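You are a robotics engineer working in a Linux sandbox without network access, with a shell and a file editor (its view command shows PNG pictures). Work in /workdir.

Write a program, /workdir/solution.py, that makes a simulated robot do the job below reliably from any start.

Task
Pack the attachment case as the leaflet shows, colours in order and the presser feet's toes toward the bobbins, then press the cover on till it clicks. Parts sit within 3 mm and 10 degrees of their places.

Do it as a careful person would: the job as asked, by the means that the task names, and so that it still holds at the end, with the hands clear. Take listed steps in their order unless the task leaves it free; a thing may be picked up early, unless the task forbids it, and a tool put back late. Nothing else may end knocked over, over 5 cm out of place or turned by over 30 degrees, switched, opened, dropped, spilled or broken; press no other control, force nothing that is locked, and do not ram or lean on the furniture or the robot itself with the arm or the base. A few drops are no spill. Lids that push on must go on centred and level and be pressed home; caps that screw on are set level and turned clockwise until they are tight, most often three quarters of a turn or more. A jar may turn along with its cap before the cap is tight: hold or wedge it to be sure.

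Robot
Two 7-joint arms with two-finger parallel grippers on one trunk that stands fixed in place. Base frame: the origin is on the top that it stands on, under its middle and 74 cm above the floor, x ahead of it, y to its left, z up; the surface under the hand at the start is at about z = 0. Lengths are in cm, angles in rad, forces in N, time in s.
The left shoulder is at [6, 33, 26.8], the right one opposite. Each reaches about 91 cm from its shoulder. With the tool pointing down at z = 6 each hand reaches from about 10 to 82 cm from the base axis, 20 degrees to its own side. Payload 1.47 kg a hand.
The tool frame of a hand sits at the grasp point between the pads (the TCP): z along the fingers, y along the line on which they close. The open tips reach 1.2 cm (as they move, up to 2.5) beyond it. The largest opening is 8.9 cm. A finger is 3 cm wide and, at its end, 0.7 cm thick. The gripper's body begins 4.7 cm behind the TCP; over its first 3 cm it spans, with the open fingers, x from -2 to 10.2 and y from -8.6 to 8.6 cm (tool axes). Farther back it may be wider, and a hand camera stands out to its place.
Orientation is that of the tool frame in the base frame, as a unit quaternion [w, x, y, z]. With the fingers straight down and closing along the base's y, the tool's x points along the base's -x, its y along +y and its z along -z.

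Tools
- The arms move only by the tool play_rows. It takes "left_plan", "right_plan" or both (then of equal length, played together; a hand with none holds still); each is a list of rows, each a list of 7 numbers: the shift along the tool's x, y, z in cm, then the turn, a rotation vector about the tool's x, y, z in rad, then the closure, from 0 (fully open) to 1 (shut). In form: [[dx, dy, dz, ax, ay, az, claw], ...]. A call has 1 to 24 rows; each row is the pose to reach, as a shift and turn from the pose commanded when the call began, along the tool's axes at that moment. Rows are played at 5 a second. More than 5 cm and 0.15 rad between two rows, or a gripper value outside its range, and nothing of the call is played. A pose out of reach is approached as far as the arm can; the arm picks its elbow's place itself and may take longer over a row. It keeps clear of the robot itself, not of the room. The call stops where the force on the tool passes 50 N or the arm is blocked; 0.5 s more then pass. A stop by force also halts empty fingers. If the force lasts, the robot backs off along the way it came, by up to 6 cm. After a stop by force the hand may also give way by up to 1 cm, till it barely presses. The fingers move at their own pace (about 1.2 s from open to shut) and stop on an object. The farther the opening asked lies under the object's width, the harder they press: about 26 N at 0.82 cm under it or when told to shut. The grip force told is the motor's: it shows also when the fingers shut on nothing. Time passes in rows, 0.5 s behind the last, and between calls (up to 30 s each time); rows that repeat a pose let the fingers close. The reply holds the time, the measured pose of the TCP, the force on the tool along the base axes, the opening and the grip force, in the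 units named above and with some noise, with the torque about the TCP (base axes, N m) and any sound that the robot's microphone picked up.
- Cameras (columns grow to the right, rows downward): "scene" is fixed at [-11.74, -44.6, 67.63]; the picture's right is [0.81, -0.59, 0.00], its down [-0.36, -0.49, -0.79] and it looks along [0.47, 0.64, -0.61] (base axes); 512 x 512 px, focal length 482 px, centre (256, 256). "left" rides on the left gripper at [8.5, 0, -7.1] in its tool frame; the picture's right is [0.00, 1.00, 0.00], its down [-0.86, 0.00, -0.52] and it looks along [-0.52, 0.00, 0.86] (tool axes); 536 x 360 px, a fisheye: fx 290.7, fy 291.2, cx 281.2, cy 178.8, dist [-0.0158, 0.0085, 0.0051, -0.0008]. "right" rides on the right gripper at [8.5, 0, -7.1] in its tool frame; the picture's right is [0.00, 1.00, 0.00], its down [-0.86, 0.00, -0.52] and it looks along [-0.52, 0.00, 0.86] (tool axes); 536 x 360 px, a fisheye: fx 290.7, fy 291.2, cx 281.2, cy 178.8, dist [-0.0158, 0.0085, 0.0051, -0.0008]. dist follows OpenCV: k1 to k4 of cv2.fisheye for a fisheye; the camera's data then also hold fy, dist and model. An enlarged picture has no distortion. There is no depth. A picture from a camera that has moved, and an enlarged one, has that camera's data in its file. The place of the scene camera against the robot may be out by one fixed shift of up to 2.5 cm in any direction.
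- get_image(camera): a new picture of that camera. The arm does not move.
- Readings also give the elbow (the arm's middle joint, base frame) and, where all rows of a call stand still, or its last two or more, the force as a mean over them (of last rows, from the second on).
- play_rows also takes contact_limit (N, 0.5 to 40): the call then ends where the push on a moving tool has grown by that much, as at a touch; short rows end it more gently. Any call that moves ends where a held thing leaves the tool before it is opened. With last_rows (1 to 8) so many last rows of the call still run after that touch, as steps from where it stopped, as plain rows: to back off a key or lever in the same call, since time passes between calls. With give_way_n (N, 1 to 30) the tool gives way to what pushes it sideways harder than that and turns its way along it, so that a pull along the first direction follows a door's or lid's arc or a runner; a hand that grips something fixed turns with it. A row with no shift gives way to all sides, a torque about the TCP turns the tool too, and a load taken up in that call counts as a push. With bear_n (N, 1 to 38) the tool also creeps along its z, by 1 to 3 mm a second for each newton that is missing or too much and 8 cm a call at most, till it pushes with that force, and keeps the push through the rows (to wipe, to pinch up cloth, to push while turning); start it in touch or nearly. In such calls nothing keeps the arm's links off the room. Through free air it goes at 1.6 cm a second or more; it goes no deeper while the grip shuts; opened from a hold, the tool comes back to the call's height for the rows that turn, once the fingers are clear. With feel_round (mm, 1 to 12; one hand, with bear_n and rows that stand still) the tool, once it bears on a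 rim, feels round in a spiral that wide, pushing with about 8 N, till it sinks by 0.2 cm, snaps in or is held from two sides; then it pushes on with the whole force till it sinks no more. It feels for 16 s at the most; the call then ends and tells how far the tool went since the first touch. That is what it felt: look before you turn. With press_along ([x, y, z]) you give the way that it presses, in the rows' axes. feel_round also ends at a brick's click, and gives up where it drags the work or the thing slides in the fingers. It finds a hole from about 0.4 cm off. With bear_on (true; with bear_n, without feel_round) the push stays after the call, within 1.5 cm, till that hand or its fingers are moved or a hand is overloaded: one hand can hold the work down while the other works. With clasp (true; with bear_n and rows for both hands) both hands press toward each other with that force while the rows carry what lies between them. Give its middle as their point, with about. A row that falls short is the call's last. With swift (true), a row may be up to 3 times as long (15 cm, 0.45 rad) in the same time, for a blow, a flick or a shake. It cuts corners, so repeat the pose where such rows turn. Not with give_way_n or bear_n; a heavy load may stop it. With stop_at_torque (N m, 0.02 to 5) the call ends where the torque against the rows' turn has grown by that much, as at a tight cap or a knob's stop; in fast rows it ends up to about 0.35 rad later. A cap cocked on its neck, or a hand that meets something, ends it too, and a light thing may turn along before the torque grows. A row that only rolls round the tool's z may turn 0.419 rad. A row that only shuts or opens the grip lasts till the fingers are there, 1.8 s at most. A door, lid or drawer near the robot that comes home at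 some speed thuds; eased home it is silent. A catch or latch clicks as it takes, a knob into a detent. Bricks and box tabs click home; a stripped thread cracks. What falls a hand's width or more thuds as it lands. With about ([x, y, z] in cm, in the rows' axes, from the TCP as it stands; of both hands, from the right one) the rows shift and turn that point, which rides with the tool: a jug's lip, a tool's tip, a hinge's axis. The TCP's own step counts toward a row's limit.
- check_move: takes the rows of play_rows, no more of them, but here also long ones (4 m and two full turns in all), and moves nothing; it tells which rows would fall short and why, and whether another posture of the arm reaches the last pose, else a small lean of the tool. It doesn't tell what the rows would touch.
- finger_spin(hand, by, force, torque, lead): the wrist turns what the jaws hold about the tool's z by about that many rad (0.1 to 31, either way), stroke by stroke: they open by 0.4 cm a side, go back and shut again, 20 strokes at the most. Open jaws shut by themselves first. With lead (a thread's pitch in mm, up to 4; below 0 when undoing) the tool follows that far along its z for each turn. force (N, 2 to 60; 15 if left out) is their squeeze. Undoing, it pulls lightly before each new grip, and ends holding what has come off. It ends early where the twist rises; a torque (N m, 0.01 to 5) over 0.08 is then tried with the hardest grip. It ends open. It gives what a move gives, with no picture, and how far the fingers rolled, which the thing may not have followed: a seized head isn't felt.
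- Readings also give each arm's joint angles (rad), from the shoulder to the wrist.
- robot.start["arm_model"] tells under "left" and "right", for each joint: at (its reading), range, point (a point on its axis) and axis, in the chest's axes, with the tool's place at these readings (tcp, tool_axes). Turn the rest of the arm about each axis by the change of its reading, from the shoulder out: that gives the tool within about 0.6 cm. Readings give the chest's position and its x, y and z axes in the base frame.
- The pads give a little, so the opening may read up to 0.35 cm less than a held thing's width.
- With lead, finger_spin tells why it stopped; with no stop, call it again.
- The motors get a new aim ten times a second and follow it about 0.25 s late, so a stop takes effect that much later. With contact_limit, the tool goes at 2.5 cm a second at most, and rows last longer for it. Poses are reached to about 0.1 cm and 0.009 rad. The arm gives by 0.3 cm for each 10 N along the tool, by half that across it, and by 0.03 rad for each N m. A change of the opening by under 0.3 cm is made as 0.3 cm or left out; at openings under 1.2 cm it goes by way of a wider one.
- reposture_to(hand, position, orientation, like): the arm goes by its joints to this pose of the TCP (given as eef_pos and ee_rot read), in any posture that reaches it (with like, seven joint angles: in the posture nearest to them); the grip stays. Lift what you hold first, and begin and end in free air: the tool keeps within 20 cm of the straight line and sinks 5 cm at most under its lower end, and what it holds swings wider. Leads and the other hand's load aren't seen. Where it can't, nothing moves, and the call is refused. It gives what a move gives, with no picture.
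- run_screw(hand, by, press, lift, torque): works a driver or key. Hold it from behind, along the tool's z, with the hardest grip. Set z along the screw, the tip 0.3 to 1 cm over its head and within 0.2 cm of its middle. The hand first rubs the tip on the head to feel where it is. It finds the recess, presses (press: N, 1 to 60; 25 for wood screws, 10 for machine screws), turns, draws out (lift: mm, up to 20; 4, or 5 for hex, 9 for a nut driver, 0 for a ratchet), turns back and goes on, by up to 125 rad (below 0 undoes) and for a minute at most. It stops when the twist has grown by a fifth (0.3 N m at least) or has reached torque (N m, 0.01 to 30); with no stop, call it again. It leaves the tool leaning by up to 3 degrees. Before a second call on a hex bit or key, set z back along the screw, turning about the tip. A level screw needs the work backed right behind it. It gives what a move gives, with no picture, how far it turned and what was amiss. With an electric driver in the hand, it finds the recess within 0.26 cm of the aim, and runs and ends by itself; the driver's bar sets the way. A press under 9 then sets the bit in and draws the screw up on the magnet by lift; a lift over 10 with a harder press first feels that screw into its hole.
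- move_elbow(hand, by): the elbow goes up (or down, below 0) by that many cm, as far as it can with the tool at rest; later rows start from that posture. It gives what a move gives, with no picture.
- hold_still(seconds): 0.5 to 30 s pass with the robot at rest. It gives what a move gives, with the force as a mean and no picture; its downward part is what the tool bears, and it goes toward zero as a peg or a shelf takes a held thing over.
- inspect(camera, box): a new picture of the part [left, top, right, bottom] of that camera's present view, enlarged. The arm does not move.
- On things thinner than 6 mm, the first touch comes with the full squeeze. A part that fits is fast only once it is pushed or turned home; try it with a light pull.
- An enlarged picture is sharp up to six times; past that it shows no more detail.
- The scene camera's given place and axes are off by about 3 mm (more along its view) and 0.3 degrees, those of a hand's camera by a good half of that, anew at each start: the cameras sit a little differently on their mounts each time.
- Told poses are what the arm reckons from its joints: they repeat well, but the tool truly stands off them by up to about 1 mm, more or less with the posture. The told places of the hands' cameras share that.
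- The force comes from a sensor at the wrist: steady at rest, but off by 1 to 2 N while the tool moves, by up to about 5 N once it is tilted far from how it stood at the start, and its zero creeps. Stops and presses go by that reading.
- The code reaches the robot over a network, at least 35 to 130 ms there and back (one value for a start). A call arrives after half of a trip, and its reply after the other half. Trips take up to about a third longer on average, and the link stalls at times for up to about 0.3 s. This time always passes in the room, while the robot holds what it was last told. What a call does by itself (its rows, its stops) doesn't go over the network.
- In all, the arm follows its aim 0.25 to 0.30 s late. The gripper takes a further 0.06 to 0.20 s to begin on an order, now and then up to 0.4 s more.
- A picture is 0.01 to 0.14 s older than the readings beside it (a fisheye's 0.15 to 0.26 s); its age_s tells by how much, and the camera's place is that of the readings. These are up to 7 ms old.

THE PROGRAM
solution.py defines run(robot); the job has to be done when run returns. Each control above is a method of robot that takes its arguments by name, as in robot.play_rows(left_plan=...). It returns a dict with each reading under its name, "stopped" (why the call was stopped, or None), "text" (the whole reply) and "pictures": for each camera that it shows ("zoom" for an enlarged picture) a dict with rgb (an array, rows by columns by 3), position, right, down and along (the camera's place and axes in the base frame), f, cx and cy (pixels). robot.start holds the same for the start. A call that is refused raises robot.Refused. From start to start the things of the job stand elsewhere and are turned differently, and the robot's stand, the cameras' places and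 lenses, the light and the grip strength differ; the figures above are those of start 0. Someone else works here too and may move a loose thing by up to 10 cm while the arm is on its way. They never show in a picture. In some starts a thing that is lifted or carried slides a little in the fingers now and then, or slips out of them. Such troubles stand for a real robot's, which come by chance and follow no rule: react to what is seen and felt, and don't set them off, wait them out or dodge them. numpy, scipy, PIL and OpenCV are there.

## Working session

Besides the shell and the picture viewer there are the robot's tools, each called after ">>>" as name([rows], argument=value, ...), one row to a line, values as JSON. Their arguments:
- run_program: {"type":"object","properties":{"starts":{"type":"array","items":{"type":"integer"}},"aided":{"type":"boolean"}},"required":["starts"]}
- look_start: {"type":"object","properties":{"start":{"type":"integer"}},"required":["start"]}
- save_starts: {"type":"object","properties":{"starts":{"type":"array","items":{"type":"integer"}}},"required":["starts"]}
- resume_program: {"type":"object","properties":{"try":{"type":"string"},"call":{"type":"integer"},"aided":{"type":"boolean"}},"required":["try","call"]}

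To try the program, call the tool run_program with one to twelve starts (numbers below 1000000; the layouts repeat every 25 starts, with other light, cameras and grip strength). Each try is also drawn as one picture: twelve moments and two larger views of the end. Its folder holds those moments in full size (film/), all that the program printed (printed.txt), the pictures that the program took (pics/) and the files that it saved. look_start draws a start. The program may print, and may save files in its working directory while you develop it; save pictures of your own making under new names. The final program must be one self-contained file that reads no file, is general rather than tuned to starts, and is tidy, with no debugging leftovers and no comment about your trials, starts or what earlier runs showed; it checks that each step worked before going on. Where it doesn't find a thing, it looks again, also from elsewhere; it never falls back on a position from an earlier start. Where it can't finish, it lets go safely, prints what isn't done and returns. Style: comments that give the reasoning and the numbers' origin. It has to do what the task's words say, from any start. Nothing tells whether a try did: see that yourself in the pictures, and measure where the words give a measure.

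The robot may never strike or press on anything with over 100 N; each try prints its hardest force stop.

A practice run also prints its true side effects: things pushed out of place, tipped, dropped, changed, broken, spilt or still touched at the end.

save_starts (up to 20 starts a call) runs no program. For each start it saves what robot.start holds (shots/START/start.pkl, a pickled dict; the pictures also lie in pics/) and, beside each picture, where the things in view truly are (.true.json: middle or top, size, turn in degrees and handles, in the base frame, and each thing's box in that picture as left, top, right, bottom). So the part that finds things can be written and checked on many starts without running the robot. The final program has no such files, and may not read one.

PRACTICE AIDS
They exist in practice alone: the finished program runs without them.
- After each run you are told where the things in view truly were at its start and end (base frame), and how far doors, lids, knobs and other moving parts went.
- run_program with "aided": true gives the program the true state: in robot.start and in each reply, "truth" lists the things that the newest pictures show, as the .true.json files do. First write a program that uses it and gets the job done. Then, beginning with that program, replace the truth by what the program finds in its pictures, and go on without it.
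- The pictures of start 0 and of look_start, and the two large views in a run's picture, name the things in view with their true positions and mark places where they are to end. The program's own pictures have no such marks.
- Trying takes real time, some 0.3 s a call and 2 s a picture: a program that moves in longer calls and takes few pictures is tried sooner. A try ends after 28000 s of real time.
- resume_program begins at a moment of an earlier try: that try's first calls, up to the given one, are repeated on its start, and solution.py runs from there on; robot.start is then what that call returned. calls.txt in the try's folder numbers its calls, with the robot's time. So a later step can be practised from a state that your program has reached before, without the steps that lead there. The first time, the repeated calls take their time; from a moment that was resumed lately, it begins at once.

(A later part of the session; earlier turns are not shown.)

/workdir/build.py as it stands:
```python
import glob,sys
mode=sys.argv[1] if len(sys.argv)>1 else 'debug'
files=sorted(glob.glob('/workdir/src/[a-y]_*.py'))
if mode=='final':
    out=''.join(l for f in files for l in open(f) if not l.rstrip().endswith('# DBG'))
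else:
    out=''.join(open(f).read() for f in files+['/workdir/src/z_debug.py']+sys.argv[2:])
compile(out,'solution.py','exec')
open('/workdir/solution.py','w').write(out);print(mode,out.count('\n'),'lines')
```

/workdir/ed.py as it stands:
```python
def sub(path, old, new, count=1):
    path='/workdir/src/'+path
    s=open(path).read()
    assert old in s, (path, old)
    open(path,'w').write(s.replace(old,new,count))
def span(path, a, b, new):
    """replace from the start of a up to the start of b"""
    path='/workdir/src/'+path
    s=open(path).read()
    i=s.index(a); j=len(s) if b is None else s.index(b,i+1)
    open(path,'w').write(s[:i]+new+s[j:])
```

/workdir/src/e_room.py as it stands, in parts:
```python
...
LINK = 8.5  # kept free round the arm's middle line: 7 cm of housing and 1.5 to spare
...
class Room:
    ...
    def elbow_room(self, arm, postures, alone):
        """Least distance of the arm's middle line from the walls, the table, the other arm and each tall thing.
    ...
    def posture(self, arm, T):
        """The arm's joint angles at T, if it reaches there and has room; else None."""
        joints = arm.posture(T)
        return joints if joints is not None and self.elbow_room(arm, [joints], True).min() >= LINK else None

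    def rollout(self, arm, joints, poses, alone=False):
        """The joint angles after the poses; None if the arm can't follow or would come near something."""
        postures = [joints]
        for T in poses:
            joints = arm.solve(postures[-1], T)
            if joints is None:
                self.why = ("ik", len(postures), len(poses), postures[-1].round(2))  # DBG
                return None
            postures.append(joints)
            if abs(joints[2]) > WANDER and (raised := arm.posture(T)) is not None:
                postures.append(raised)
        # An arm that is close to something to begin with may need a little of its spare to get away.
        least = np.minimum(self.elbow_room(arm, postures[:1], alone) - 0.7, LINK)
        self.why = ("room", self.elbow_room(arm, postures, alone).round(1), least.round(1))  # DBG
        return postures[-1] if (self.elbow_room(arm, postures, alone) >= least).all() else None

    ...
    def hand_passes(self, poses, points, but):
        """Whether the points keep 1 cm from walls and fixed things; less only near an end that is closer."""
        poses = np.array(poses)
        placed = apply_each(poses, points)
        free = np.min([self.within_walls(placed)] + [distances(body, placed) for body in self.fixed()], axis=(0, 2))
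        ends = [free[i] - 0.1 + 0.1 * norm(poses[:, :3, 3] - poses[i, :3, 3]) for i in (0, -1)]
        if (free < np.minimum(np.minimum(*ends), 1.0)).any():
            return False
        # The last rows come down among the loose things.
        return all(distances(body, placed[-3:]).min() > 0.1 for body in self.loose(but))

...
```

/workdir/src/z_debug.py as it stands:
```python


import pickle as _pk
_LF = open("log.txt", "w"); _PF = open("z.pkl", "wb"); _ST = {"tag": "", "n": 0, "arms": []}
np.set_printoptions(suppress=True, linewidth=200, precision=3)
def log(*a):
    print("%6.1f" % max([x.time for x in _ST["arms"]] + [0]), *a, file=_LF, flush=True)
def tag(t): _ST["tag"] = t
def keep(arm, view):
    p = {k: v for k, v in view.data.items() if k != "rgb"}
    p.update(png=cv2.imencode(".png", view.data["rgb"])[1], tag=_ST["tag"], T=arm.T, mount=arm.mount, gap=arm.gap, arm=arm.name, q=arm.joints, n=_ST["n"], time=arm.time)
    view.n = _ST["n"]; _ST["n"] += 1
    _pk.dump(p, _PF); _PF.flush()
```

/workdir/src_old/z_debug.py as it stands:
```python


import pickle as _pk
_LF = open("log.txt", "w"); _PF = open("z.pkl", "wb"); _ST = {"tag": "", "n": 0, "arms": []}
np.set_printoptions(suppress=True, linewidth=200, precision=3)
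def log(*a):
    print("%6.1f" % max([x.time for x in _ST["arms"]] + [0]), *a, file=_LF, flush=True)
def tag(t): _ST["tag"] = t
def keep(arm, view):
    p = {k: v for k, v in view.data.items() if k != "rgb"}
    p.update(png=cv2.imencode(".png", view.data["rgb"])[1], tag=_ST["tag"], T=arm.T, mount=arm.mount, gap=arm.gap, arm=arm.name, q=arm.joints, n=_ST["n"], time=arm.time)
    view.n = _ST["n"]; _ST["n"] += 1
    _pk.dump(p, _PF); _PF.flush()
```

```bash
cd /workdir && cat > tmp.py <<'EOF'
from ed import *
sub('e_room.py','''            if joints is None:
                self.why''','''            # Near a singular posture a small step of the tool swings the joints far.
            if joints is None or abs(joints - postures[-1]).max() > 0.4:
                self.why''')
sub('e_room.py','''        joints = arm.posture(T)
        return joints if joints is not None and self.elbow_room(arm, [joints], True).min() >= LINK else None
''','''        joints = arm.posture(T)
        # With the sixth joint near 0 the wrist is stretched straight, and can't bend sideways.
        if joints is None or joints[5] < 0.2:
            return None
        return joints if self.elbow_room(arm, [joints], True).min() >= LINK else None
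''')
sub('e_room.py','''        if (free < np.minimum(np.minimum(*ends), 1.0)).any():''','''        if free[-1] < 0.05 or (free < np.minimum(np.minimum(*ends), 1.0)).any():''')
EOF
python tmp.py && (timeout -s INT 280 python sim.py 0.15 1 4 16 7 14 0 21 > v/s1.txt 2>&1 & timeout -s INT 280 python sim.py 0.15 1 3 6 12 24 9 23 > v/s2.txt 2>&1; wait; cat v/s1.txt v/s2.txt)
```

```text
4 1 ok t 316 cpu 16 steps 23 max 5 drops 2 puts 3 failopt 0 parks 3 j3 0.7 top 9.7 mis 2 
16 1 ok t 318 cpu 14 steps 23 max 5 drops 2 puts 2 failopt 3 parks 3 j3 0.8 top 9.7 mis 2 
7 1 ok t 367 cpu 30 steps 26 max 7 drops 2 puts 4 failopt 4 parks 5 j3 0.7 top 9.7 mis 2 
14 1 ok t 411 cpu 33 steps 28 max 7 drops 2 puts 5 failopt 2 parks 5 j3 0.8 top 7.3 mis 2 {'views0'}
0 1 ok t 278 cpu 10 steps 17 max 3 drops 1 puts 0 failopt 0 parks 4 j3 0.8 top 7.2 mis 1 
21 1 ok t 382 cpu 20 steps 28 max 7 drops 2 puts 6 failopt 0 parks 3 j3 0.7 top 7.1 mis 2 
3 1 ok t 499 cpu 40 steps 35 max 7 drops 3 puts 9 failopt 6 parks 6 j3 0.9 top 10.4 mis 3 {'seam guide'}
6 1 ok t 344 cpu 28 steps 23 max 6 drops 1 puts 4 failopt 8 parks 4 j3 1.6 top 7.1 mis 2 {'IK right'}
12 1 ok t 332 cpu 16 steps 22 max 7 drops 1 puts 3 failopt 0 parks 3 j3 0.6 top 7.0 mis 1 
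24 1 ok t 305 cpu 18 steps 20 max 3 drops 1 puts 3 failopt 0 parks 3 j3 0.7 top 7.3 mis 1 
9 1 ok t 431 cpu 21 steps 28 max 7 drops 2 puts 5 failopt 0 parks 6 j3 0.9 top 7.7 mis 2 
23 1 ok t 366 cpu 24 steps 25 max 5 drops 2 puts 4 failopt 7 parks 4 j3 0.7 top 7.1 mis 2 
```

```bash
cd /workdir && python build.py debug
```

```text
debug 2213 lines
```

>>> run_program(starts=[1,2])

```text
start 1: the program ran to its end; ended at 654 s after 446 calls; force stops 0; side effects: none; picture: runs/017_start1/film.png
truly, at the start (base frame, cm): plastic bobbin middle [12.0, 14.7, 0.5], turned -16.0 degrees; plastic bobbin middle [42.0, -3.8, 0.5], turned 59.0 degrees; plastic bobbin middle [20.0, 16.1, 0.5], turned -100.0 degrees; plastic bobbin middle [47.8, 19.9, 0.5], turned -148.0 degrees; bobbin case middle [41.6, -13.8, 0.7], turned -113.0 degrees; bobbin case middle [18.3, -12.7, 0.7], turned -23.0 degrees; zip foot middle [59.0, 4.2, 1.2], turned -93.0 degrees; gliding foot middle [29.4, -6.0, 1.2], turned 90.0 degrees; hemming foot middle [48.7, -12.0, 1.2], turned 22.0 degrees; needle pack middle [39.7, 3.7, 0.8], turned 95.0 degrees; needle pack middle [59.8, -2.9, 0.8], turned -37.0 degrees; oil bottle middle [48.3, 36.5, 2.1], turned -155.0 degrees; seam guide middle [54.5, -16.1, 0.8], turned -164.0 degrees; clear cover middle [26.1, 51.5, 3.5], turned 66.0 degrees; attachment case middle [36.0, 23.5, 1.3], turned -90.0 degrees; case leaflet middle [61.9, 27.5, 13.3], turned -90.0 degrees
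truly, at the end (base frame, cm): plastic bobbin middle [31.5, 31.0, 2.1], turned -14.0 degrees; plastic bobbin middle [31.5, 27.4, 2.1], turned 60.0 degrees; plastic bobbin middle [31.5, 23.9, 2.1], turned -101.0 degrees; plastic bobbin middle [31.5, 20.3, 2.1], turned 122.0 degrees; bobbin case middle [31.7, 16.1, 1.9], turned -90.0 degrees; bobbin case middle [35.7, 16.1, 1.9], turned 90.0 degrees; zip foot middle [35.8, 31.2, 2.4], turned -90.0 degrees; gliding foot middle [35.8, 27.6, 2.4], turned -90.0 degrees; hemming foot middle [35.7, 24.0, 2.4], turned -90.0 degrees; needle pack middle [40.4, 30.0, 2.0], turned 90.0 degrees; needle pack middle [40.4, 23.7, 2.0], turned -90.0 degrees; oil bottle middle [40.0, 16.6, 3.3], turned -155.0 degrees; seam guide middle [35.8, 20.2, 2.0], turned -90.0 degrees; clear cover middle [36.0, 23.5, 4.5], turned 90.0 degrees; winder leaflet middle [42.9, -60.0, 13.3], turned -90.0 degrees
hemming foot: it is not where it was
All parts are packed, and the cover has clicked home.

start 2: the program ran to its end; ended at 623 s after 423 calls; force stops 0; side effects: none; picture: runs/017_start2/film.png
truly, at the start (base frame, cm): plastic bobbin middle [38.4, -17.7, 0.5], turned 54.0 degrees; plastic bobbin middle [46.5, 2.9, 0.5], turned -109.0 degrees; plastic bobbin middle [46.7, -7.3, 0.5], turned -4.0 degrees; plastic bobbin middle [28.1, -2.8, 0.5], turned 155.0 degrees; bobbin case middle [43.5, -18.8, 0.7], turned 61.0 degrees; bobbin case middle [18.2, 12.1, 0.7], turned -58.0 degrees; zip foot middle [24.1, 5.8, 1.2], turned -164.0 degrees; gliding foot middle [43.2, 8.6, 1.2], turned -145.0 degrees; hemming foot middle [36.2, -5.1, 1.2], turned -29.0 degrees; needle pack middle [15.7, 6.0, 0.8],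 turned 152.0 degrees; needle pack middle [27.8, -19.4, 0.8], turned -168.0 degrees; oil bottle middle [23.0, -10.2, 2.1], turned 140.0 degrees; seam guide middle [56.6, -7.7, 0.8], turned 135.0 degrees; clear cover middle [32.0, 61.5, 3.5], turned -6.0 degrees; case leaflet middle [60.6, 25.4, 13.3], turned -91.0 degrees; attachment case middle [36.0, 23.5, 1.3], turned -90.0 degrees
truly, at the end (base frame, cm): plastic bobbin middle [31.5, 31.0, 2.1], turned 143.0 degrees; plastic bobbin middle [31.5, 27.4, 2.1], turned -124.0 degrees; plastic bobbin middle [31.5, 23.8, 2.1], turned -5.0 degrees; plastic bobbin middle [31.5, 20.2, 2.1], turned 158.0 degrees; bobbin case middle [35.7, 16.0, 1.9], turned 90.0 degrees; bobbin case middle [31.6, 16.1, 1.9], turned -90.0 degrees; zip foot middle [35.8, 31.2, 2.4], turned -90.0 degrees; gliding foot middle [35.8, 27.6, 2.4], turned -90.0 degrees; hemming foot middle [35.8, 23.9, 2.4], turned -90.0 degrees; needle pack middle [40.4, 29.9, 2.0], turned -90.0 degrees; needle pack middle [40.4, 23.7, 2.0], turned -90.0 degrees; oil bottle middle [40.0, 16.4, 3.3], turned 140.0 degrees; seam guide middle [35.8, 20.0, 2.0], turned 90.0 degrees; clear cover middle [36.0, 23.5, 4.5], turned -90.0 degrees; winder leaflet middle [42.9, -60.0, 13.3], turned -90.0 degrees; scrap tray middle [19.0, -79.5, 1.3], turned -90.0 degrees
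yellow bobbin: it is not where it was
bobbin case: it does not go into its seat
orange needle pack: it does not go into its seat
All parts are packed, and the cover has clicked home.
```

View /workdir/runs/017_start1/film.png

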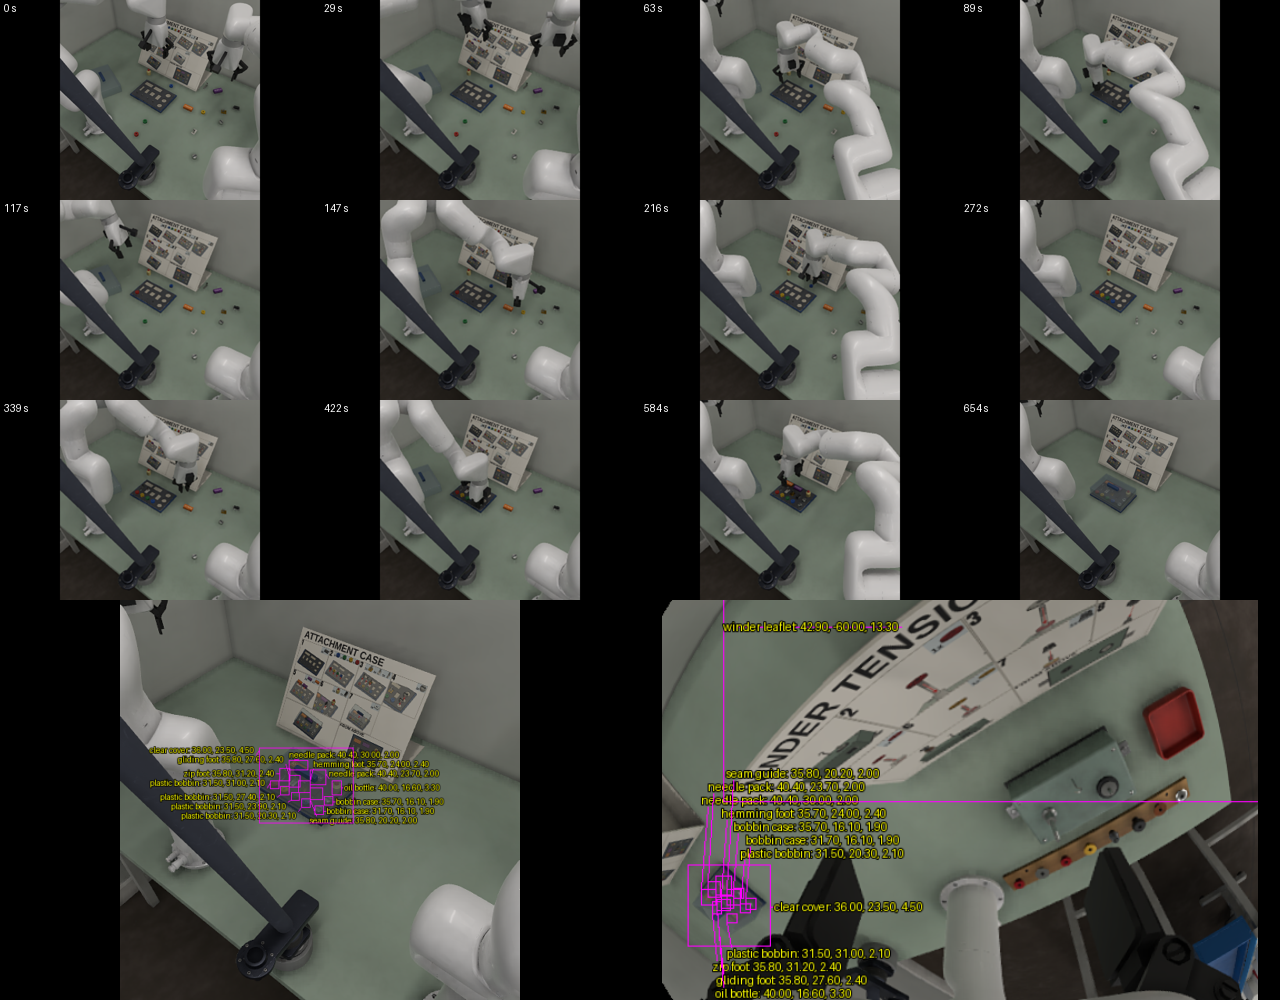

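```bash
cd /workdir && ls runs/017_start1 && cut -c1-220 runs/017_start1/log.txt | grep -v "^ *[0-9.]* speck" | head -230
```

```text
calls.txt
film
film.png
log.txt
pics
printed.txt
solution.py
z.pkl
   4.2 elbow left [ 1.278 -0.625 -0.703  2.054 -0.386  1.587 -2.473] [ 0.644 -0.447 -0.284]
  10.6 spot case 0.68106467 [36.5 23.5]
  10.6 case fit 3 0.86 [35.985 23.388  0.049] [-0.005  0.006 -0.   ]
  10.6 cover fit 0.84 [26.186 51.305  0.022] [-0.003 -0.002  1.153]
  39.0 leaflet 0.81381476 [52.288 27.272] -90.06251382262106
  39.0 survey 4 [ -inf -74.5] [72. 86.] 
   case 1.00 (array([35.99, 23.39,  0.05]), -90) 
   cover 1.00 (array([26.19, 51.3 ,  0.02]), 66) 
   red bobbin 0.95 (array([11.86, 14.58,  0.  ]), 0) 
   yellow bobbin 0.92 (array([41.97, -3.95,  0.01]), 0) 
   green bobbin 0.94 (array([19.96, 16.01,  0.  ]), 0) 
   blue bobbin 0.86 (array([47.78, 19.8 ,  0.01]), 0) 
   zip foot 0.61 (array([59.04,  4.26, -0.  ]), -94) 
   gliding foot 0.75 (array([29.31, -6.23,  0.  ]), 90) 
   hemming foot 0.72 (array([ 48.64, -12.18,  -0.  ]), 22) 
   bobbin case 0.82 (array([ 41.54, -14.  ,  -0.  ]), 66) 
   bobbin case 0.80 (array([ 18.16, -12.96,  -0.  ]), 156) 
   orange needle pack 0.87 (array([39.63,  3.55, -0.01]), 95) 
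   purple needle pack 0.60 (array([59.77, -3.08, -0.01]), 143) 
   oil bottle 0.87 (array([48.33, 36.42, -0.  ]), 0) 
   seam guide 0.80 (array([ 54.46, -16.31,  -0.01]), 16)
  39.0 clutter 10 (array([ 32., -74.,   0.]), array([ 64. , -38.5,  27. ]))
  39.0 == red bobbin [11.86 14.58  0.45]
  45.6 elbow left [-0.478 -0.288 -0.433  1.927 -0.124  1.477  0.106] [-0.478 -0.288 -0.433]
  45.6 parked left 1.0 40 36.0
  46.5 elbow right [-0.138 -0.593  0.492  2.136 -0.026  1.62   1.843] [-0.026 -0.564  0.421]
  49.8 elbow right [ 0.08  -0.262  0.634  2.122  0.051  1.276  1.948] [ 0.08  -0.264  0.634]
  52.2 elbow right [ 0.124  0.01   0.733  2.023 -0.023  1.115  2.056] [0.124 0.009 0.733]
  55.0 elbow right [ 0.253  0.332  0.731  1.845 -0.18   1.018  2.183] [0.702 0.26  0.227]
  56.4 case fit 22 0.87 [36.038 23.627  0.035] [ 0.008  0.003 -0.003]
  59.2 case fit 23 0.82 [36.004 23.476 -0.009] [-0.001  0.004  0.001]
  60.3 elbow right [ 0.853  0.691  0.33   1.382 -0.342  1.077  1.283] [0.852 0.691 0.33 ]
  62.9 case fit 24 0.81 [36.008 23.502 -0.041] [-0.003  0.002 -0.001]
  64.2 elbow right [ 0.913  1.122  0.478  0.682 -0.41   1.55   0.127] [0.997 1.089 0.225]
  66.8 case fit 25 0.86 [36.001 23.53   0.073] [-0.001  0.002 -0.002]
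  68.0 elbow right [ 0.799  0.721  0.492  1.229 -0.258  1.21  -0.922] [0.899 0.693 0.335]
  70.6 case fit 26 0.87 [35.998 23.467  0.005] [-0.001 -0.002  0.   ]
  70.6 mount 5 [-0.005  0.079  0.001  0.003  0.001 -0.    36.008 23.5    0.011 -1.571] [2.245 0.445 1.36  0.444 0.942 0.624]
  72.0 elbow right [ 0.812  0.56   0.469  1.635 -0.456  0.974 -1.82 ] [1.054 0.517 0.166]
  72.0 option right red bobbin cost 2.8 w 2.10 1.4 lean 0.00 put 0.00 twists -1.97 -1.71 goal [31.5 30.9  1.6] 32
  79.8 pick fit 27 0.90 [0.13  0.119 0.004] -0.0
  85.7 gripped 2.04 [-0.017  0.013 -0.041] [-0.1  0.1  0.3]
  85.7 carry 14 top 4.6
  89.4 case fit 28 0.89 [36.113 23.438  0.043] [-0.001  0.001  0.002]
  89.4 held fit 29 0.92 [-0.003 -0.01  -0.001] [ 0.    -0.002 -0.   ]
  94.5 probe red bobbin short 0.00 side [-0.043  0.015] [-0.7  0.9  0.8]
  97.4 in seat red bobbin 30 0.91 [-0.01 -0.05  0.1 ] [-0.01  0.   -0.  ] True
  97.4 == yellow bobbin [41.97 -3.95  0.46]
  99.2 no route right [31.6 31.  11. ] [ 22.2 -58.2  14. ] [ 1.204  0.923 -0.026  0.998  0.023  1.223  1.703]
 109.3 elbow right [ 0.518 -0.632 -0.616  2.197 -0.351  1.484  0.59 ] [ 0.148 -0.525 -0.361]
 112.0 elbow right [ 0.094 -0.325 -0.571  1.932 -0.176  1.485  0.159] [ 0.094 -0.325 -0.569]
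 112.0 parked right -0.6 40 36.0
 112.8 elbow left [-0.478 -0.288 -0.433  1.927 -0.124  1.477  0.106] [-0.478 -0.288 -0.433]
 118.5 elbow left [ 0.258 -0.75  -0.607  2.587 -0.08   1.178 -1.445] [-0.229 -0.616 -0.202]
 121.3 case fit 31 0.87 [36.062 23.493  0.094] [-0.002 -0.002  0.   ]
 124.3 case fit 32 0.85 [36.003 23.413  0.057] [ 0.002  0.002 -0.003]
 127.2 case fit 33 0.84 [36.083 23.419  0.088] [-0.001  0.003 -0.004]
 128.2 elbow left [-0.159 -0.12   0.468  2.505  0.066  0.895 -0.047] [-0.159 -0.12   0.468]
 130.9 case fit 34 0.81 [36.031 23.438  0.061] [-0.002  0.004 -0.005]
 132.1 elbow left [-0.33  -0.525  0.545  2.606  0.227  0.942  0.817] [-0.182 -0.489  0.407]
 134.7 elbow left [-0.305 -0.489  0.684  2.611  0.084  0.927  1.546] [-0.147 -0.44   0.529]
 137.1 elbow left [-0.293 -0.265  0.78   2.478 -0.117  1.08   2.285] [-0.293 -0.265  0.78 ]
 138.1 case fit 35 0.81 [36.071 23.446  0.051] [-0.002  0.    -0.003]
 138.1 mount 5 [-0.049  0.026  0.091  0.002  0.001 -0.002 36.038 23.451 -0.022 -1.572] [0.421 0.542 0.827 0.363 0.337 0.655]
 139.2 elbow left [-0.325 -0.195  0.829  2.438 -0.145  1.127  2.449] [-0.323 -0.195  0.827]
 139.2 option left yellow bobbin cost 2.5 w 2.10 1.4 lean 0.00 put 0.00 twists -0.77 -1.35 goal [31.6 27.3  1.6] 29
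 141.9 elbow left [-0.14  -0.332  0.799  2.585 -0.096  0.942  2.056] [ 0.166 -0.262  0.497]
 148.3 pick fit 36 0.86 [0.088 0.154 0.007] -0.0
 153.6 gripped 2.04 [ 0.074  0.004 -0.053] [0.  0.4 0.2]
 153.6 carry 17 top 4.6
 157.9 case fit 37 0.88 [36.074 23.502 -0.047] [ 0.002 -0.002 -0.   ]
 157.9 held fit 38 0.85 [ 0.046 -0.003 -0.005] [ 0. -0. -0.]
 163.2 probe yellow bobbin short 0.04 side [ 0.054 -0.007] [0.  0.2 0.2]
 165.9 in seat yellow bobbin 39 0.90 [0.04 0.03 0.08] [-0.    0.01 -0.  ] True
 165.9 == green bobbin [19.96 16.01  0.45]
 174.1 elbow left [-0.606 -0.281 -0.332  1.937 -0.091  1.468  0.08 ] [-0.606 -0.281 -0.332]
 174.1 parked left 1.0 40 36.0
 175.0 elbow right [ 0.094 -0.325 -0.569  1.934 -0.178  1.484  0.161] [ 0.093 -0.325 -0.569]
 175.0 option right green bobbin cost 2.8 w 2.10 1.4 lean 0.00 put 0.00 twists 0.28 0.42 goal [31.6 23.8  1.5] 39
 185.8 elbow right [ 1.021  0.36   0.286  2.077 -0.157  0.723 -0.164] [1.021 0.358 0.286]
 185.8 pick fit 40 0.90 [0.092 0.083 0.005] 0.0
 191.2 gripped 2.04 [ 0.045  0.    -0.018] [ 0.1 -0.1  0.2]
 191.2 carry 9 top 4.5
 193.8 case fit 41 0.86 [36.047 23.527  0.034] [ 0.002 -0.001  0.001]
 193.8 held fit 42 0.90 [-0.009 -0.011 -0.003] [-0.    -0.003  0.   ]
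 197.5 probe green bobbin short 0.70 side [-0.013  0.021] [-0.2 -0.1  0.2]
 198.8 case fit 43 0.86 [36.016 23.487  0.015] [ 0.001  0.    -0.001]
 198.8 held fit 44 0.89 [-0.01  -0.011 -0.003] [ 0.    -0.005  0.   ]
 204.3 probe green bobbin short 0.02 side [ 0.032 -0.001] [-0.1 -0.1  0.7]
 207.2 in seat green bobbin 45 0.85 [-0.05  0.03  0.07] [-0. -0. -0.] True
 207.2 == blue bobbin [47.78 19.8   0.46]
 209.7 elbow right [ 0.949  0.644  0.26   1.506 -0.18   1.009 -0.318] [0.949 0.644 0.258]
 209.7 option right blue bobbin cost 3.9 w 2.10 1.4 lean 0.00 put 0.00 twists 2.24 0.45 goal [31.5 20.2  1.6] 16
 214.7 elbow right [ 0.623  0.934  0.463  1.173 -0.414  1.124 -2.039] [0.719 0.902 0.298]
 214.7 pick fit 46 0.90 [0.02  0.091 0.004] -0.0
 220.3 gripped 2.04 [0.045 0.026 0.005] [-0.2  0.2  0.5]
 220.3 carry 16 top 4.6
 224.3 case fit 47 0.91 [36.01  23.501  0.031] [-0.001  0.002 -0.001]
 224.3 held fit 48 0.91 [-0.042 -0.014 -0.001] [-0.    -0.004  0.   ]
 229.7 probe blue bobbin short 0.01 side [0.012 0.004] [-0.1  0.   0.9]
 232.4 in seat blue bobbin 49 0.90 [0.01 0.03 0.07] [ 0.   -0.01  0.  ] True
 232.4 == zip foot [59.04  4.26  1.2 ]
 236.5 option right zip foot cost 3.8 w 1.00 1.4 lean 0.50 put -0.50 twists -2.22 -1.96 goal [29.5  4.   0. ] 28
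 244.6 elbow right [ 0.744  0.644 -0.347  1.73   0.986  0.773  1.398] [ 0.513  0.611 -0.063]
 244.6 pick fit 50 0.80 [ 0.014 -0.04  -0.005] 0.0
 250.0 gripped 1.0 [ 0.07  -0.009 -0.034] [0.1 0.2 0.6]
 250.0 carry 16 top 2.5
 257.7 set down [ 0.107 -0.016 -0.024] lean 0.00 fall -0.03
 260.8 == zip foot [29.61  3.98  1.2 ]
 262.1 no route right [32.5  1.1 11.4] [ 22.2 -58.2  14. ] [0.576 0.035 0.15  2.41  0.742 0.761 1.155]
 271.7 elbow right [ 0.171 -0.436 -0.585  2.025 -0.244  1.487  0.23 ] [ 0.003 -0.396 -0.461]
 273.5 elbow right [ 0.005 -0.302 -0.506  1.929 -0.141  1.482  0.138] [ 0.005 -0.302 -0.506]
 273.5 parked right -0.6 40 36.0
 274.4 elbow left [-0.606 -0.281 -0.332  1.937 -0.091  1.468  0.08 ] [-0.606 -0.281 -0.332]
 274.4 option left zip foot cost 2.7 w 1.00 1.4 lean 0.00 put 0.00 twists -0.13 -1.54 goal [35.8 31.2  1.2] 29
 282.6 elbow left [ 0.365 -0.079  0.501  2.602  0.07   0.609 -0.187] [ 0.365 -0.08   0.501]
 282.6 pick fit 51 0.71 [ 0.012 -0.088 -0.004] 0.0
 288.2 gripped 1.0 [ 0.026 -0.083  0.007] [ 0.1  0.5 -0.1]
 288.2 carry 15 top 4.2
 292.0 case fit 52 0.87 [36.072 23.497 -0.018] [-0.001 -0.    -0.001]
 292.0 held fit 53 0.71 [ 0.027 -0.013 -0.002] [-0.004  0.001  0.004]
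 296.4 probe zip foot short 0.02 side [ 0.041 -0.08 ] [-0.2  0.3  0.2]
 299.1 in seat zip foot 54 0.88 [0.07 0.05 0.01] [0.   0.01 0.01] True
 299.1 == gliding foot [29.31 -6.23  1.2 ]
 300.5 option left gliding foot cost 1.5 w 1.00 1.4 lean 0.00 put 0.00 twists -0.53 1.77 goal [35.9 27.6  1.2] 18
 305.6 elbow left [ 0.464  0.117  0.576  2.293 -0.093  0.752 -0.459] [0.464 0.117 0.576]
 307.4 elbow left [ 0.48   0.192  0.559  2.316 -0.162  0.67  -0.415] [0.478 0.192 0.56 ]
 307.4 pick fit 55 0.79 [0.13  0.112 0.005] 0.0
 313.1 gripped 1.0 [0.061 0.043 0.049] [ 0.2  0.3 -0.1]
 313.1 carry 28 top 4.2
 320.1 case fit 56 0.84 [36.072 23.411 -0.03 ] [ 0.001 -0.001 -0.002]
 320.1 held fit 57 0.85 [ 0.007 -0.003 -0.001] [ 0.    -0.    -0.002]
 323.7 probe gliding foot short 0.34 side [-0.004 -0.009] [-0.1  0.8 -0.2]
 325.1 case fit 58 0.85 [36.118 23.446 -0.023] [ 0.    -0.002  0.002]
 325.1 held fit 59 0.86 [ 0.003 -0.003 -0.   ] [-0.    -0.001 -0.003]
 329.2 probe gliding foot short 0.02 side [-0.006  0.01 ] [-0.1  0.5  0.2]
 332.1 in seat gliding foot 60 0.85 [ 0.03 -0.01 -0.  ] [-0.   -0.01 -0.  ] True
 332.1 == hemming foot [ 48.64 -12.18   1.2 ]
 334.3 elbow left [-0.225 -0.382  0.449  2.758  0.246  0.744  1.581] [-0.225 -0.382  0.449]
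 334.3 option left hemming foot cost 3.4 w 1.00 1.4 lean 0.00 put 0.00 twists 1.21 -1.30 goal [35.9 23.9  1.2] 19
 337.1 elbow left [-0.154 -0.185  0.602  2.567  0.157  0.731  1.651] [-0.154 -0.187  0.602]
 339.5 elbow left [-0.089  0.072  0.693  2.335 -0.066  0.756  1.592] [-0.091  0.07   0.693]
 342.1 elbow left [ 0.051  0.339  0.703  2.049 -0.295  0.852  1.422] [0.269 0.29  0.468]
 345.1 elbow left [ 0.492  0.693  0.421  1.562 -0.316  0.953  1.4  ] [0.665 0.654 0.197]
 345.1 pick fit 61 0.00 [-1.775 -1.585 -0.001] 1.95
 345.1 MISHAP hemming foot it is not where it was
 345.1 == hemming foot False
 348.4 clutter 10 (array([ 32., -74.,   0.]), array([ 64., -39.,  27.]))
 358.7 elbow left [ 0.485  0.74   0.606  1.447 -0.387  1.005 -0.538] [0.557 0.709 0.499]
 359.9 study hemming foot 2 0.65 at [ 44.173 -18.39    1.284] lean 0.00 lowest 0.08
 359.9 == hemming foot [ 44.17 -18.39   1.2 ]
 375.2 elbow left [ 0.527  0.738  0.552  1.419 -0.323  1.028 -0.829] [0.651 0.698 0.375]
 375.2 option left hemming foot cost 3.2 w 1.00 1.4 lean 0.00 put 0.00 twists -1.79 1.89 goal [35.9 23.9  1.2] 8
 378.8 elbow left [ 0.586  0.784  0.459  1.422 -0.377  1.026 -1.581] [0.695 0.752 0.307]
 378.8 pick fit 67 0.75 [ 0.032  0.012 -0.003] -0.0
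 384.4 gripped 1.0 [ 0.035 -0.054 -0.001] [ 0.   0.4 -0.2]
 384.4 carry 36 top 4.2
 393.0 case fit 68 0.85 [36.066 23.424  0.006] [ 0.002 -0.003 -0.   ]
 393.0 held fit 69 0.82 [-0.021  0.002 -0.   ] [-0.003  0.    -0.002]
 397.5 probe hemming foot short -0.07 side [-0.018 -0.002] [0.1 0.4 0.1]
 400.4 in seat hemming foot 70 0.85 [ 0.   -0.05 -0.05] [-0.01 -0.02 -0.01] True
 400.4 == bobbin case [ 41.54 -14.     0.79]
 402.0 option left bobbin case cost 0.2 w 2.30 1.4 lean 0.00 put 0.00 twists 2.08 2.15 goal [31.8 16.   1.2] 18
 407.3 elbow left [ 0.696  0.593  0.264  1.702 -0.185  0.874  2.203] [0.695 0.592 0.265]
 407.3 pick fit 71 0.76 [ 0.069  0.119 -0.012] -0.0
 413.3 gripped 2.28 [0.066 0.039 0.057] [0.3 0.4 0. ]
 413.3 carry 16 top 4.2
 417.3 case fit 72 0.83 [36.077 23.386 -0.028] [-0.    -0.002 -0.001]
 417.3 held fit 73 0.90 [ 0.    -0.002 -0.   ] [-0.001 -0.002 -0.003]
 421.7 probe bobbin case short 0.06 side [-0.013  0.016] [0.  0.1 0.3]
 424.4 in seat bobbin case 74 0.85 [-0.07 -0.03 -0.01] [-0.    0.01  0.  ] True
 424.4 == bobbin case [ 18.16 -12.96   0.79]
 425.9 option left bobbin case cost 1.4 w 2.30 1.4 lean 0.00 put 0.00 twists -0.67 0.52 goal [35.8 16.   1.2] 30
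 433.4 pick fit 75 0.80 [ 0.126  0.135 -0.006] 0.0
 438.8 gripped 2.28 [-0.001 -0.05  -0.058] [ 0.2  0.2 -0.2]
 438.8 carry 19 top 4.2
 443.5 case fit 76 0.86 [36.031 23.417 -0.038] [-0.     0.    -0.001]
 443.5 held fit 77 0.87 [-0.008 -0.003  0.002] [ 0.002 -0.002  0.   ]
 447.8 probe bobbin case short -0.03 side [-0.014  0.009] [0.  0.5 0.1]
 450.5 in seat bobbin case 78 0.83 [0.02 0.02 0.07] [ 0. -0. -0.] True
 450.5 == orange needle pack [39.63  3.55  0.74]
 452.7 elbow left [ 0.99  -0.26  -0.487  2.66  -0.178  0.717  0.651] [ 0.99  -0.26  -0.487]
 452.7 option left orange needle pack cost 3.4 w 4.80 1.4 lean 0.00 put 0.00 twists 0.81 0.09 goal [40.4 29.8  1.2] 8
 456.0 elbow left [ 1.054  0.187 -0.332  2.318  0.091  0.649  0.745] [ 1.054  0.185 -0.332]
 456.0 pick fit 79 0.79 [ 0.057  0.089 -0.041] -0.0
 461.4 gripped 4.8 [ 0.079 -0.066  0.006] [ 0.1  0.3 -0.1]
 461.4 carry 15 top 4.4
 465.5 elbow left [ 0.789 -0.087 -0.572  2.66  -0.091  0.559  0.286] [ 0.789 -0.087 -0.572]
 466.9 case fit 80 0.79 [36.058 23.454 -0.03 ] [-0.002  0.001  0.002]
 466.9 held fit 81 0.91 [-0.007 -0.017  0.012] [ 0.001  0.007 -0.   ]
 471.2 probe orange needle pack short -0.03 side [-0.014  0.017] [0.1 0.3 0.4]
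 474.0 in seat orange needle pack 82 0.00 [-0.04  0.05  0.01] [-0.01  0.    0.  ] True
 476.0 elbow left [ 0.665 -0.241 -0.592  2.635 -0.192  0.726  0.236] [ 0.665 -0.239 -0.592]
 479.4 elbow left [ 0.449 -0.298 -0.353  2.649 -0.288  0.737  1.225] [ 0.449 -0.298 -0.353]
 483.5 elbow left [ 0.728 -0.384 -0.665  2.681 -0.326  0.693 -0.009] [ 0.466 -0.332 -0.394]
 485.5 study orange needle pack 2 0.93 at [40.533 29.871  1.969] lean 0.00 lowest 1.21
 485.5 in seat orange needle pack 83 0.93 [-0.01  0.08  0.05] [ 0. -0. -0.] True
 485.5 == purple needle pack [59.77 -3.08  0.74]
 489.0 elbow left [ 0.627 -0.328 -0.56   2.649 -0.127  0.723 -0.911] [ 0.627 -0.328 -0.56 ]
 489.0 option left purple needle pack cost 2.9 w 2.20 1.4 lean 0.00 put 0.00 twists -0.06 -1.30 goal [40.5 23.7  1.2] 18
 494.5 elbow left [ 0.798  0.792 -0.293  1.367  0.244  1.019 -0.194] [ 0.798  0.791 -0.293]
 494.5 pick fit 85 0.78 [ 0.     0.115 -0.014] 0.01
 500.7 gripped 2.2 [ 0.05  -0.027  0.073] [ 0.   0.4 -0.1]
 500.7 carry 18 top 4.2
 505.1 case fit 86 0.81 [36.095 23.449  0.024] [0.005 0.005 0.002]
 505.1 held fit 87 0.95 [ 0.014 -0.009 -0.002] [-0.     0.01  -0.001]
 509.4 probe purple needle pack short -0.01 side [0.002 0.014] [-0.2  0.6  0.2]
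 512.3 in seat purple needle pack 88 0.95 [0.05 0.03 0.03] [ 0.   -0.01  0.01] True
 512.3 == oil bottle [48.33 36.42  2.15]
 514.5 elbow left [ 0.602 -0.185 -0.33   2.602 -0.119  0.723 -1.199] [ 0.602 -0.185 -0.33 ]
 514.5 option left oil bottle cost 4.3 w 2.60 1.4 lean 0.00 put 0.00 twists -2.70 -2.16 goal [40.1 16.4  1.2] 11
 518.1 elbow left [ 0.536  0.007 -0.586  2.402  0.007  0.737 -2.557] [ 0.536  0.005 -0.585]
 520.1 elbow left [ 0.499  0.126 -0.578  2.4    0.117  0.641 -2.793] [ 0.499  0.126 -0.578]
 520.1 pick fit 89 0.89 [ 0.105  0.044 -0.01 ] -0.0
 525.6 gripped 2.6 [ 0.021 -0.007  0.031] [ 0.1  0.4 -0.1]
 525.6 carry 13 top 4.3
 529.1 case fit 90 0.85 [36.133 23.493 -0.052] [ 0.007 -0.003  0.002]
 529.1 held fit 91 0.85 [-0.017 -0.009  0.071] [ 0.001  0.013 -0.   ]
 533.4 probe oil bottle short 0.01 side [ 0.021 -0.008] [0.1 0.6 0. ]
 536.1 in seat oil bottle 92 0.91 [ 0.04 -0.02  0.05] [-0.   -0.01 -0.  ] True
 536.1 == seam guide [ 54.46 -16.31   0.79]
 538.3 elbow left [ 0.744 -0.122 -0.281  2.548 -0.089  0.7   -2.084] [ 0.745 -0.12  -0.281]
 546.3 elbow left [-0.457 -0.298 -0.449  1.932 -0.131  1.478  0.126] [-0.456 -0.298 -0.449]
 546.3 parked left 1.0 40 36.0
 547.2 elbow right [ 0.005 -0.302 -0.506  1.929 -0.141  1.482  0.138] [ 0.002 -0.302 -0.503]
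 547.2 option right seam guide cost 3.3 w 1.20 1.4 lean 0.00 put 0.00 twists -1.64 -1.07 goal [35.9 20.1  1.1] 32
 554.7 elbow right [-0.182 -0.284  0.62   2.588  0.227  0.801  1.47 ] [-0.182 -0.286  0.62 ]
 557.1 elbow right [-0.262  0.079  0.646  2.286 -0.065  0.791  1.689] [-0.262  0.079  0.646]
 559.8 elbow right [-0.164  0.407  0.536  2.042 -0.291  0.773  1.854] [0.134 0.358 0.22 ]
 559.8 pick fit 93 0.82 [ 0.052  0.224 -0.006] 0.0
```

```bash
cd /workdir && cut -c1-200 runs/017_start1/log.txt | grep -v -E "^ *[0-9.]* (speck|elbow)" | tail -32; echo ------; cut -c1-200 runs/017_start2/log.txt | grep -E "probe|MISHAP|STOP|study|press|==|clutter|set down" | head -90
```

```text
 586.7 case fit 97 0.74 [36.029 23.489  0.017] [ 0.002  0.006 -0.002]
 586.7 in seat red bobbin 97 0.94 [0.04 0.02 0.1 ] [ 0.   -0.01 -0.  ] True
 586.7 in seat yellow bobbin 97 0.84 [0.01 0.04 0.1 ] [-0.   -0.05 -0.  ] True
 586.7 in seat green bobbin 97 0.95 [-0.02  0.03  0.03] [ 0.   -0.03  0.  ] True
 586.7 in seat blue bobbin 97 0.96 [-0.02  0.02  0.01] [ 0.   -0.03  0.  ] True
 586.7 in seat zip foot 97 0.81 [ 0.02 -0.03 -0.02] [-0.03  0.01  0.01] True
 586.7 in seat gliding foot 97 0.78 [0.01 0.01 0.01] [-0.   -0.01 -0.  ] True
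 586.7 in seat hemming foot 97 0.77 [-0.02 -0.04 -0.01] [-0.   -0.01 -0.02] True
 586.7 in seat bobbin case 97 0.77 [-0.03  0.02 -0.01] [ 0.01 -0.02 -0.01] True
 586.7 in seat bobbin case 97 0.77 [-0.01 -0.06  0.01] [-0.01 -0.04 -0.01] True
 586.7 in seat orange needle pack 97 0.98 [-0.01  0.05  0.03] [0.03 0.   0.01] True
 586.7 in seat purple needle pack 97 0.84 [-0.01  0.06  0.04] [ 0.03 -0.    0.01] True
 586.7 in seat oil bottle 97 0.88 [-0.01  0.08 -0.01] [ 0.01 -0.01 -0.  ] True
 586.7 in seat seam guide 97 0.73 [-0.07  0.09 -0.01] [ 0.06 -0.    0.05] False
 592.2 case fit 98 0.72 [36.004 23.494  0.033] [ 0.004 -0.007 -0.001]
 592.2 in seat seam guide 98 0.82 [-0.04  0.16 -0.02] [0.   0.07 0.01] False
 601.7 study seam guide 2 0.74 at [35.856 20.036  1.071] lean 3.14 lowest 0.27
 601.7 in seat seam guide 99 0.74 [-0.03  0.07  0.03] [-0.01 -0.02  0.  ] True
 601.7 == cover [26.18 51.31  3.52]
 601.7 no route right [37.  20.2 13.1] [ 22.2 -58.2  14. ] [ 1.168  0.545 -0.122  1.597 -0.024  0.948  1.021]
 619.0 parked right -0.6 40 36.0
 620.0 option left cover cost 2.9 w 1.60 1.4 lean 0.00 put 0.00 twists 0.42 1.88 goal [36.  23.5  1. ] 12
 624.1 cover fit 0.78 [26.201 51.456 -0.161] [-0.008 -0.004  1.156]
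 629.6 gripped 1.59 [0.045 0.003 0.073] [0.2 0.5 0.1]
 629.6 rollout failed ('ik', 6, 16, array([-0.42, -0.92, -0.09,  3.1 , -0.08,  0.96,  0.86]))
 629.6 carry 17 top 7.5
 633.9 case fit 102 0.43 [36.069 23.517  0.038] [ 0.     0.001 -0.   ]
 633.9 held fit 102 0.68 [ 0.037 -0.013 -0.001] [0.003 0.004 0.   ]
 640.0 probe cover short 0.26 side [0.032 0.015] [ 0.3  0.  -1.1]
 643.9 left STOP stopped in row 16 (left hand): the force on the tool changed by as much as was asked; the commanded pose now lies on the row's line, as far along as the tool got HEARD snap at [36.05 
 643.9 press 30 [36.05 23.5   8.69] [-2.1 -1.7  0.7] snap stopped in row 16 (left hand): the force on the tool changed by as much as was asked; the commanded pose now lies on the row's line, as far al
 653.9 parked left 1.0 40 36.0
------
  41.2 clutter 9 (array([ 32., -75.,   0.]), array([ 56. , -38.5,  27. ]))
  41.2 == red bobbin [ 38.45 -18.08   0.46]
 101.7 probe red bobbin short 0.08 side [ 0.013 -0.011] [0.3 0.5 0.4]
 104.6 == yellow bobbin [46.67  2.61  0.46]
 122.9 MISHAP yellow bobbin it is not where it was
 122.9 == yellow bobbin False
 142.5 clutter 9 (array([ 32., -75.,   0.]), array([ 56. , -38.5,  27. ]))
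 154.6 study yellow bobbin 2 0.65 at [39.123  5.587  0.476] lean 0.02 lowest 0.01
 154.6 == yellow bobbin [39.12  5.59  0.45]
 177.6 probe yellow bobbin short 0.01 side [ 0.037 -0.011] [ 0.4 -0.1  0.6]
 180.7 == green bobbin [46.78 -7.62  0.46]
 203.6 probe green bobbin short 0.71 side [0.059 0.006] [ 0.1  0.  -0.3]
 210.5 probe green bobbin short 0.04 side [-0.05  -0.014] [-0.1  0.4  0.3]
 213.7 == blue bobbin [28.13 -3.11  0.46]
 235.1 probe blue bobbin short 0.05 side [0.055 0.   ] [-0.2  0.1  0.4]
 238.0 == zip foot [24.15  5.58  1.2 ]
 257.8 probe zip foot short -0.06 side [ 0.047 -0.002] [-0.2  0.4  0.3]
 260.7 == gliding foot [43.27  8.33  1.2 ]
 281.0 probe gliding foot short 0.00 side [-0.04   0.005] [-0.2  0.   0.7]
 284.1 == hemming foot [36.25 -5.37  1.2 ]
 305.4 probe hemming foot short -0.06 side [ 0.006 -0.036] [-0.2  0.6  0.4]
 308.3 == bobbin case [18.31 11.92  0.78]
 327.3 probe bobbin case short 0.08 side [-0.062 -0.026] [ 0.2  0.4 -0.4]
 330.2 == bobbin case [ 43.66 -19.19   0.79]
 351.3 probe bobbin case short 0.25 side [ 0.03  -0.024] [-0.7  0.4  0.7]
 356.9 probe bobbin case short 0.21 side [0.023 0.032] [ 0.3  0.8 -0.2]
 362.4 probe bobbin case short 0.20 side [ 0.028 -0.026] [-0.3  0.6 -0.1]
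 363.8 MISHAP bobbin case it does not go into its seat
 368.8 set down [0.05  0.007 0.075] lean 0.00 fall 0.07
 372.1 == bobbin case False
 375.2 clutter 9 (array([ 32., -75.,   0.]), array([ 56. , -38.5,  27. ]))
 383.6 study bobbin case 2 0.63 at [35.586  4.008  0.811] lean 0.04 lowest 0.07
 383.6 == bobbin case [35.59  4.01  0.79]
 406.5 probe bobbin case short -0.07 side [ 0.036 -0.027] [-0.6  0.2 -0.2]
 409.4 == orange needle pack [15.75  5.8   0.74]
 431.0 probe orange needle pack short 0.34 side [ 0.018 -0.016] [-0.4  0.3 -0.1]
 436.4 probe orange needle pack short 0.35 side [0.062 0.008] [-1.1  0.7 -0.1]
 441.8 probe orange needle pack short 0.33 side [ 0.092 -0.02 ] [-0.7  0.2 -0.4]
 443.3 MISHAP orange needle pack it does not go into its seat
 448.4 set down [ 0.01  -0.007 -0.006] lean 0.01 fall -0.02
 451.7 == orange needle pack False
 456.5 clutter 9 (array([ 32., -75.,   0.]), array([ 56. , -38.5,  27. ]))
 465.2 study orange needle pack 2 0.62 at [39.059 43.533  0.723] lean 0.01 lowest -0.04
 465.2 == orange needle pack [39.06 43.53  0.75]
 491.4 probe orange needle pack short 0.28 side [ 0.034 -0.053] [-0.8  0.6  0.2]
 497.4 probe orange needle pack short -0.06 side [-0.025  0.025] [-0.2  0.3 -0.1]
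 500.5 == purple needle pack [ 27.8  -19.77   0.76]
 526.5 probe purple needle pack short -0.03 side [ 0.09  -0.022] [-0.2  0.3 -0.1]
 529.4 == oil bottle [ 23.36 -10.03   2.14]
 551.5 probe oil bottle short -0.04 side [ 0.034 -0.045] [-0.5  0.4  0.1]
 554.6 == seam guide [56.8  -8.04  0.81]
 577.5 probe seam guide short 0.02 side [ 0.065 -0.008] [-0.5  0.1  0.6]
 580.4 == cover [32.22 61.03  3.46]
 584.1 == cover [32.22 61.03  3.46]
 607.5 probe cover short 0.06 side [0.024 0.146] [0.3 1.5 0. ]
 611.5 left STOP stopped in row 16 (left hand): the force on the tool changed by as much as was asked; the commanded pose now lies on the row's line, as far along as the tool got HEARD snap at [35.97 
 611.5 press 30 [35.97 23.5   8.6 ] [-0.4  3.4  1.3] snap stopped in row 16 (left hand): the force on the tool changed by as much as was asked; the commanded pose now lies on the row's line, as far al
```

```bash
cd /workdir && head -c 1500 runs/017_start2/calls.txt; echo; grep -c . runs/017_start2/calls.txt; du -sh runs/017_start2 runs; df -h /workdir | tail -1
```

```text
1 1.3 s play_rows
2 2.6 s play_rows
3 2.8 s check_move
4 7.5 s play_rows
5 9.3 s play_rows
6 9.5 s get_image
7 10.2 s inspect
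8 10.7 s inspect
9 11.0 s inspect
10 12.4 s inspect
11 13.4 s inspect
12 14.8 s inspect
13 16.1 s inspect
14 17.1 s inspect
15 18.6 s inspect
16 19.7 s inspect
17 20.7 s inspect
18 21.8 s inspect
19 22.8 s inspect
20 23.7 s inspect
21 24.8 s inspect
22 26.6 s move_elbow
23 26.8 s check_move
24 31.4 s play_rows
25 33.3 s play_rows
26 33.5 s get_image
27 33.7 s inspect
28 35.2 s check_move
29 37.3 s play_rows
30 37.4 s get_image
31 37.8 s check_move
32 41.2 s play_rows
33 41.4 s get_image
34 44.0 s move_elbow
35 44.5 s check_move
36 48.9 s play_rows
37 50.5 s move_elbow
38 52.5 s play_rows
39 53.6 s move_elbow
40 53.8 s check_move
41 56.6 s play_rows
42 57.8 s move_elbow
43 59.7 s play_rows
44 59.8 s inspect
45 60.9 s move_elbow
46 61.1 s check_move
47 63.8 s play_rows
48 63.9 s inspect
49 64.2 s check_move
50 66.9 s play_rows
51 67.0 s inspect
52 67.4 s check_move
53 70.0 s play_rows
54 70.1 s inspect
55 71.2 s move_elbow
56 71.4 s check_move
57 73.5 s play_rows
58 74.7 s move_elbow
59 76.1 s play_rows
60 76.2 s inspect
61 77.5 s move_elbow
62 77.9 s check_move
63 82.6 s play_rows
64 83.5 s play_rows
65 83.6 s inspect
66 85.1 s play_rows
67 87.6 s play_rows
68 89.8 s play_rows
69 94.5 s play_rows
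70 96.2 s play_rows
71 96.3 s inspect
72 96.6 s inspect
73 98.5 s play_rows
74 101.7 s play_rows
75 103.2 s play_rows
76 104.6 s play_rows
77 104.8 s inspect
7
423
90M	runs/017_start2
1.1G	runs
/dev/vda        252G  2.9G   79G   4% /
```

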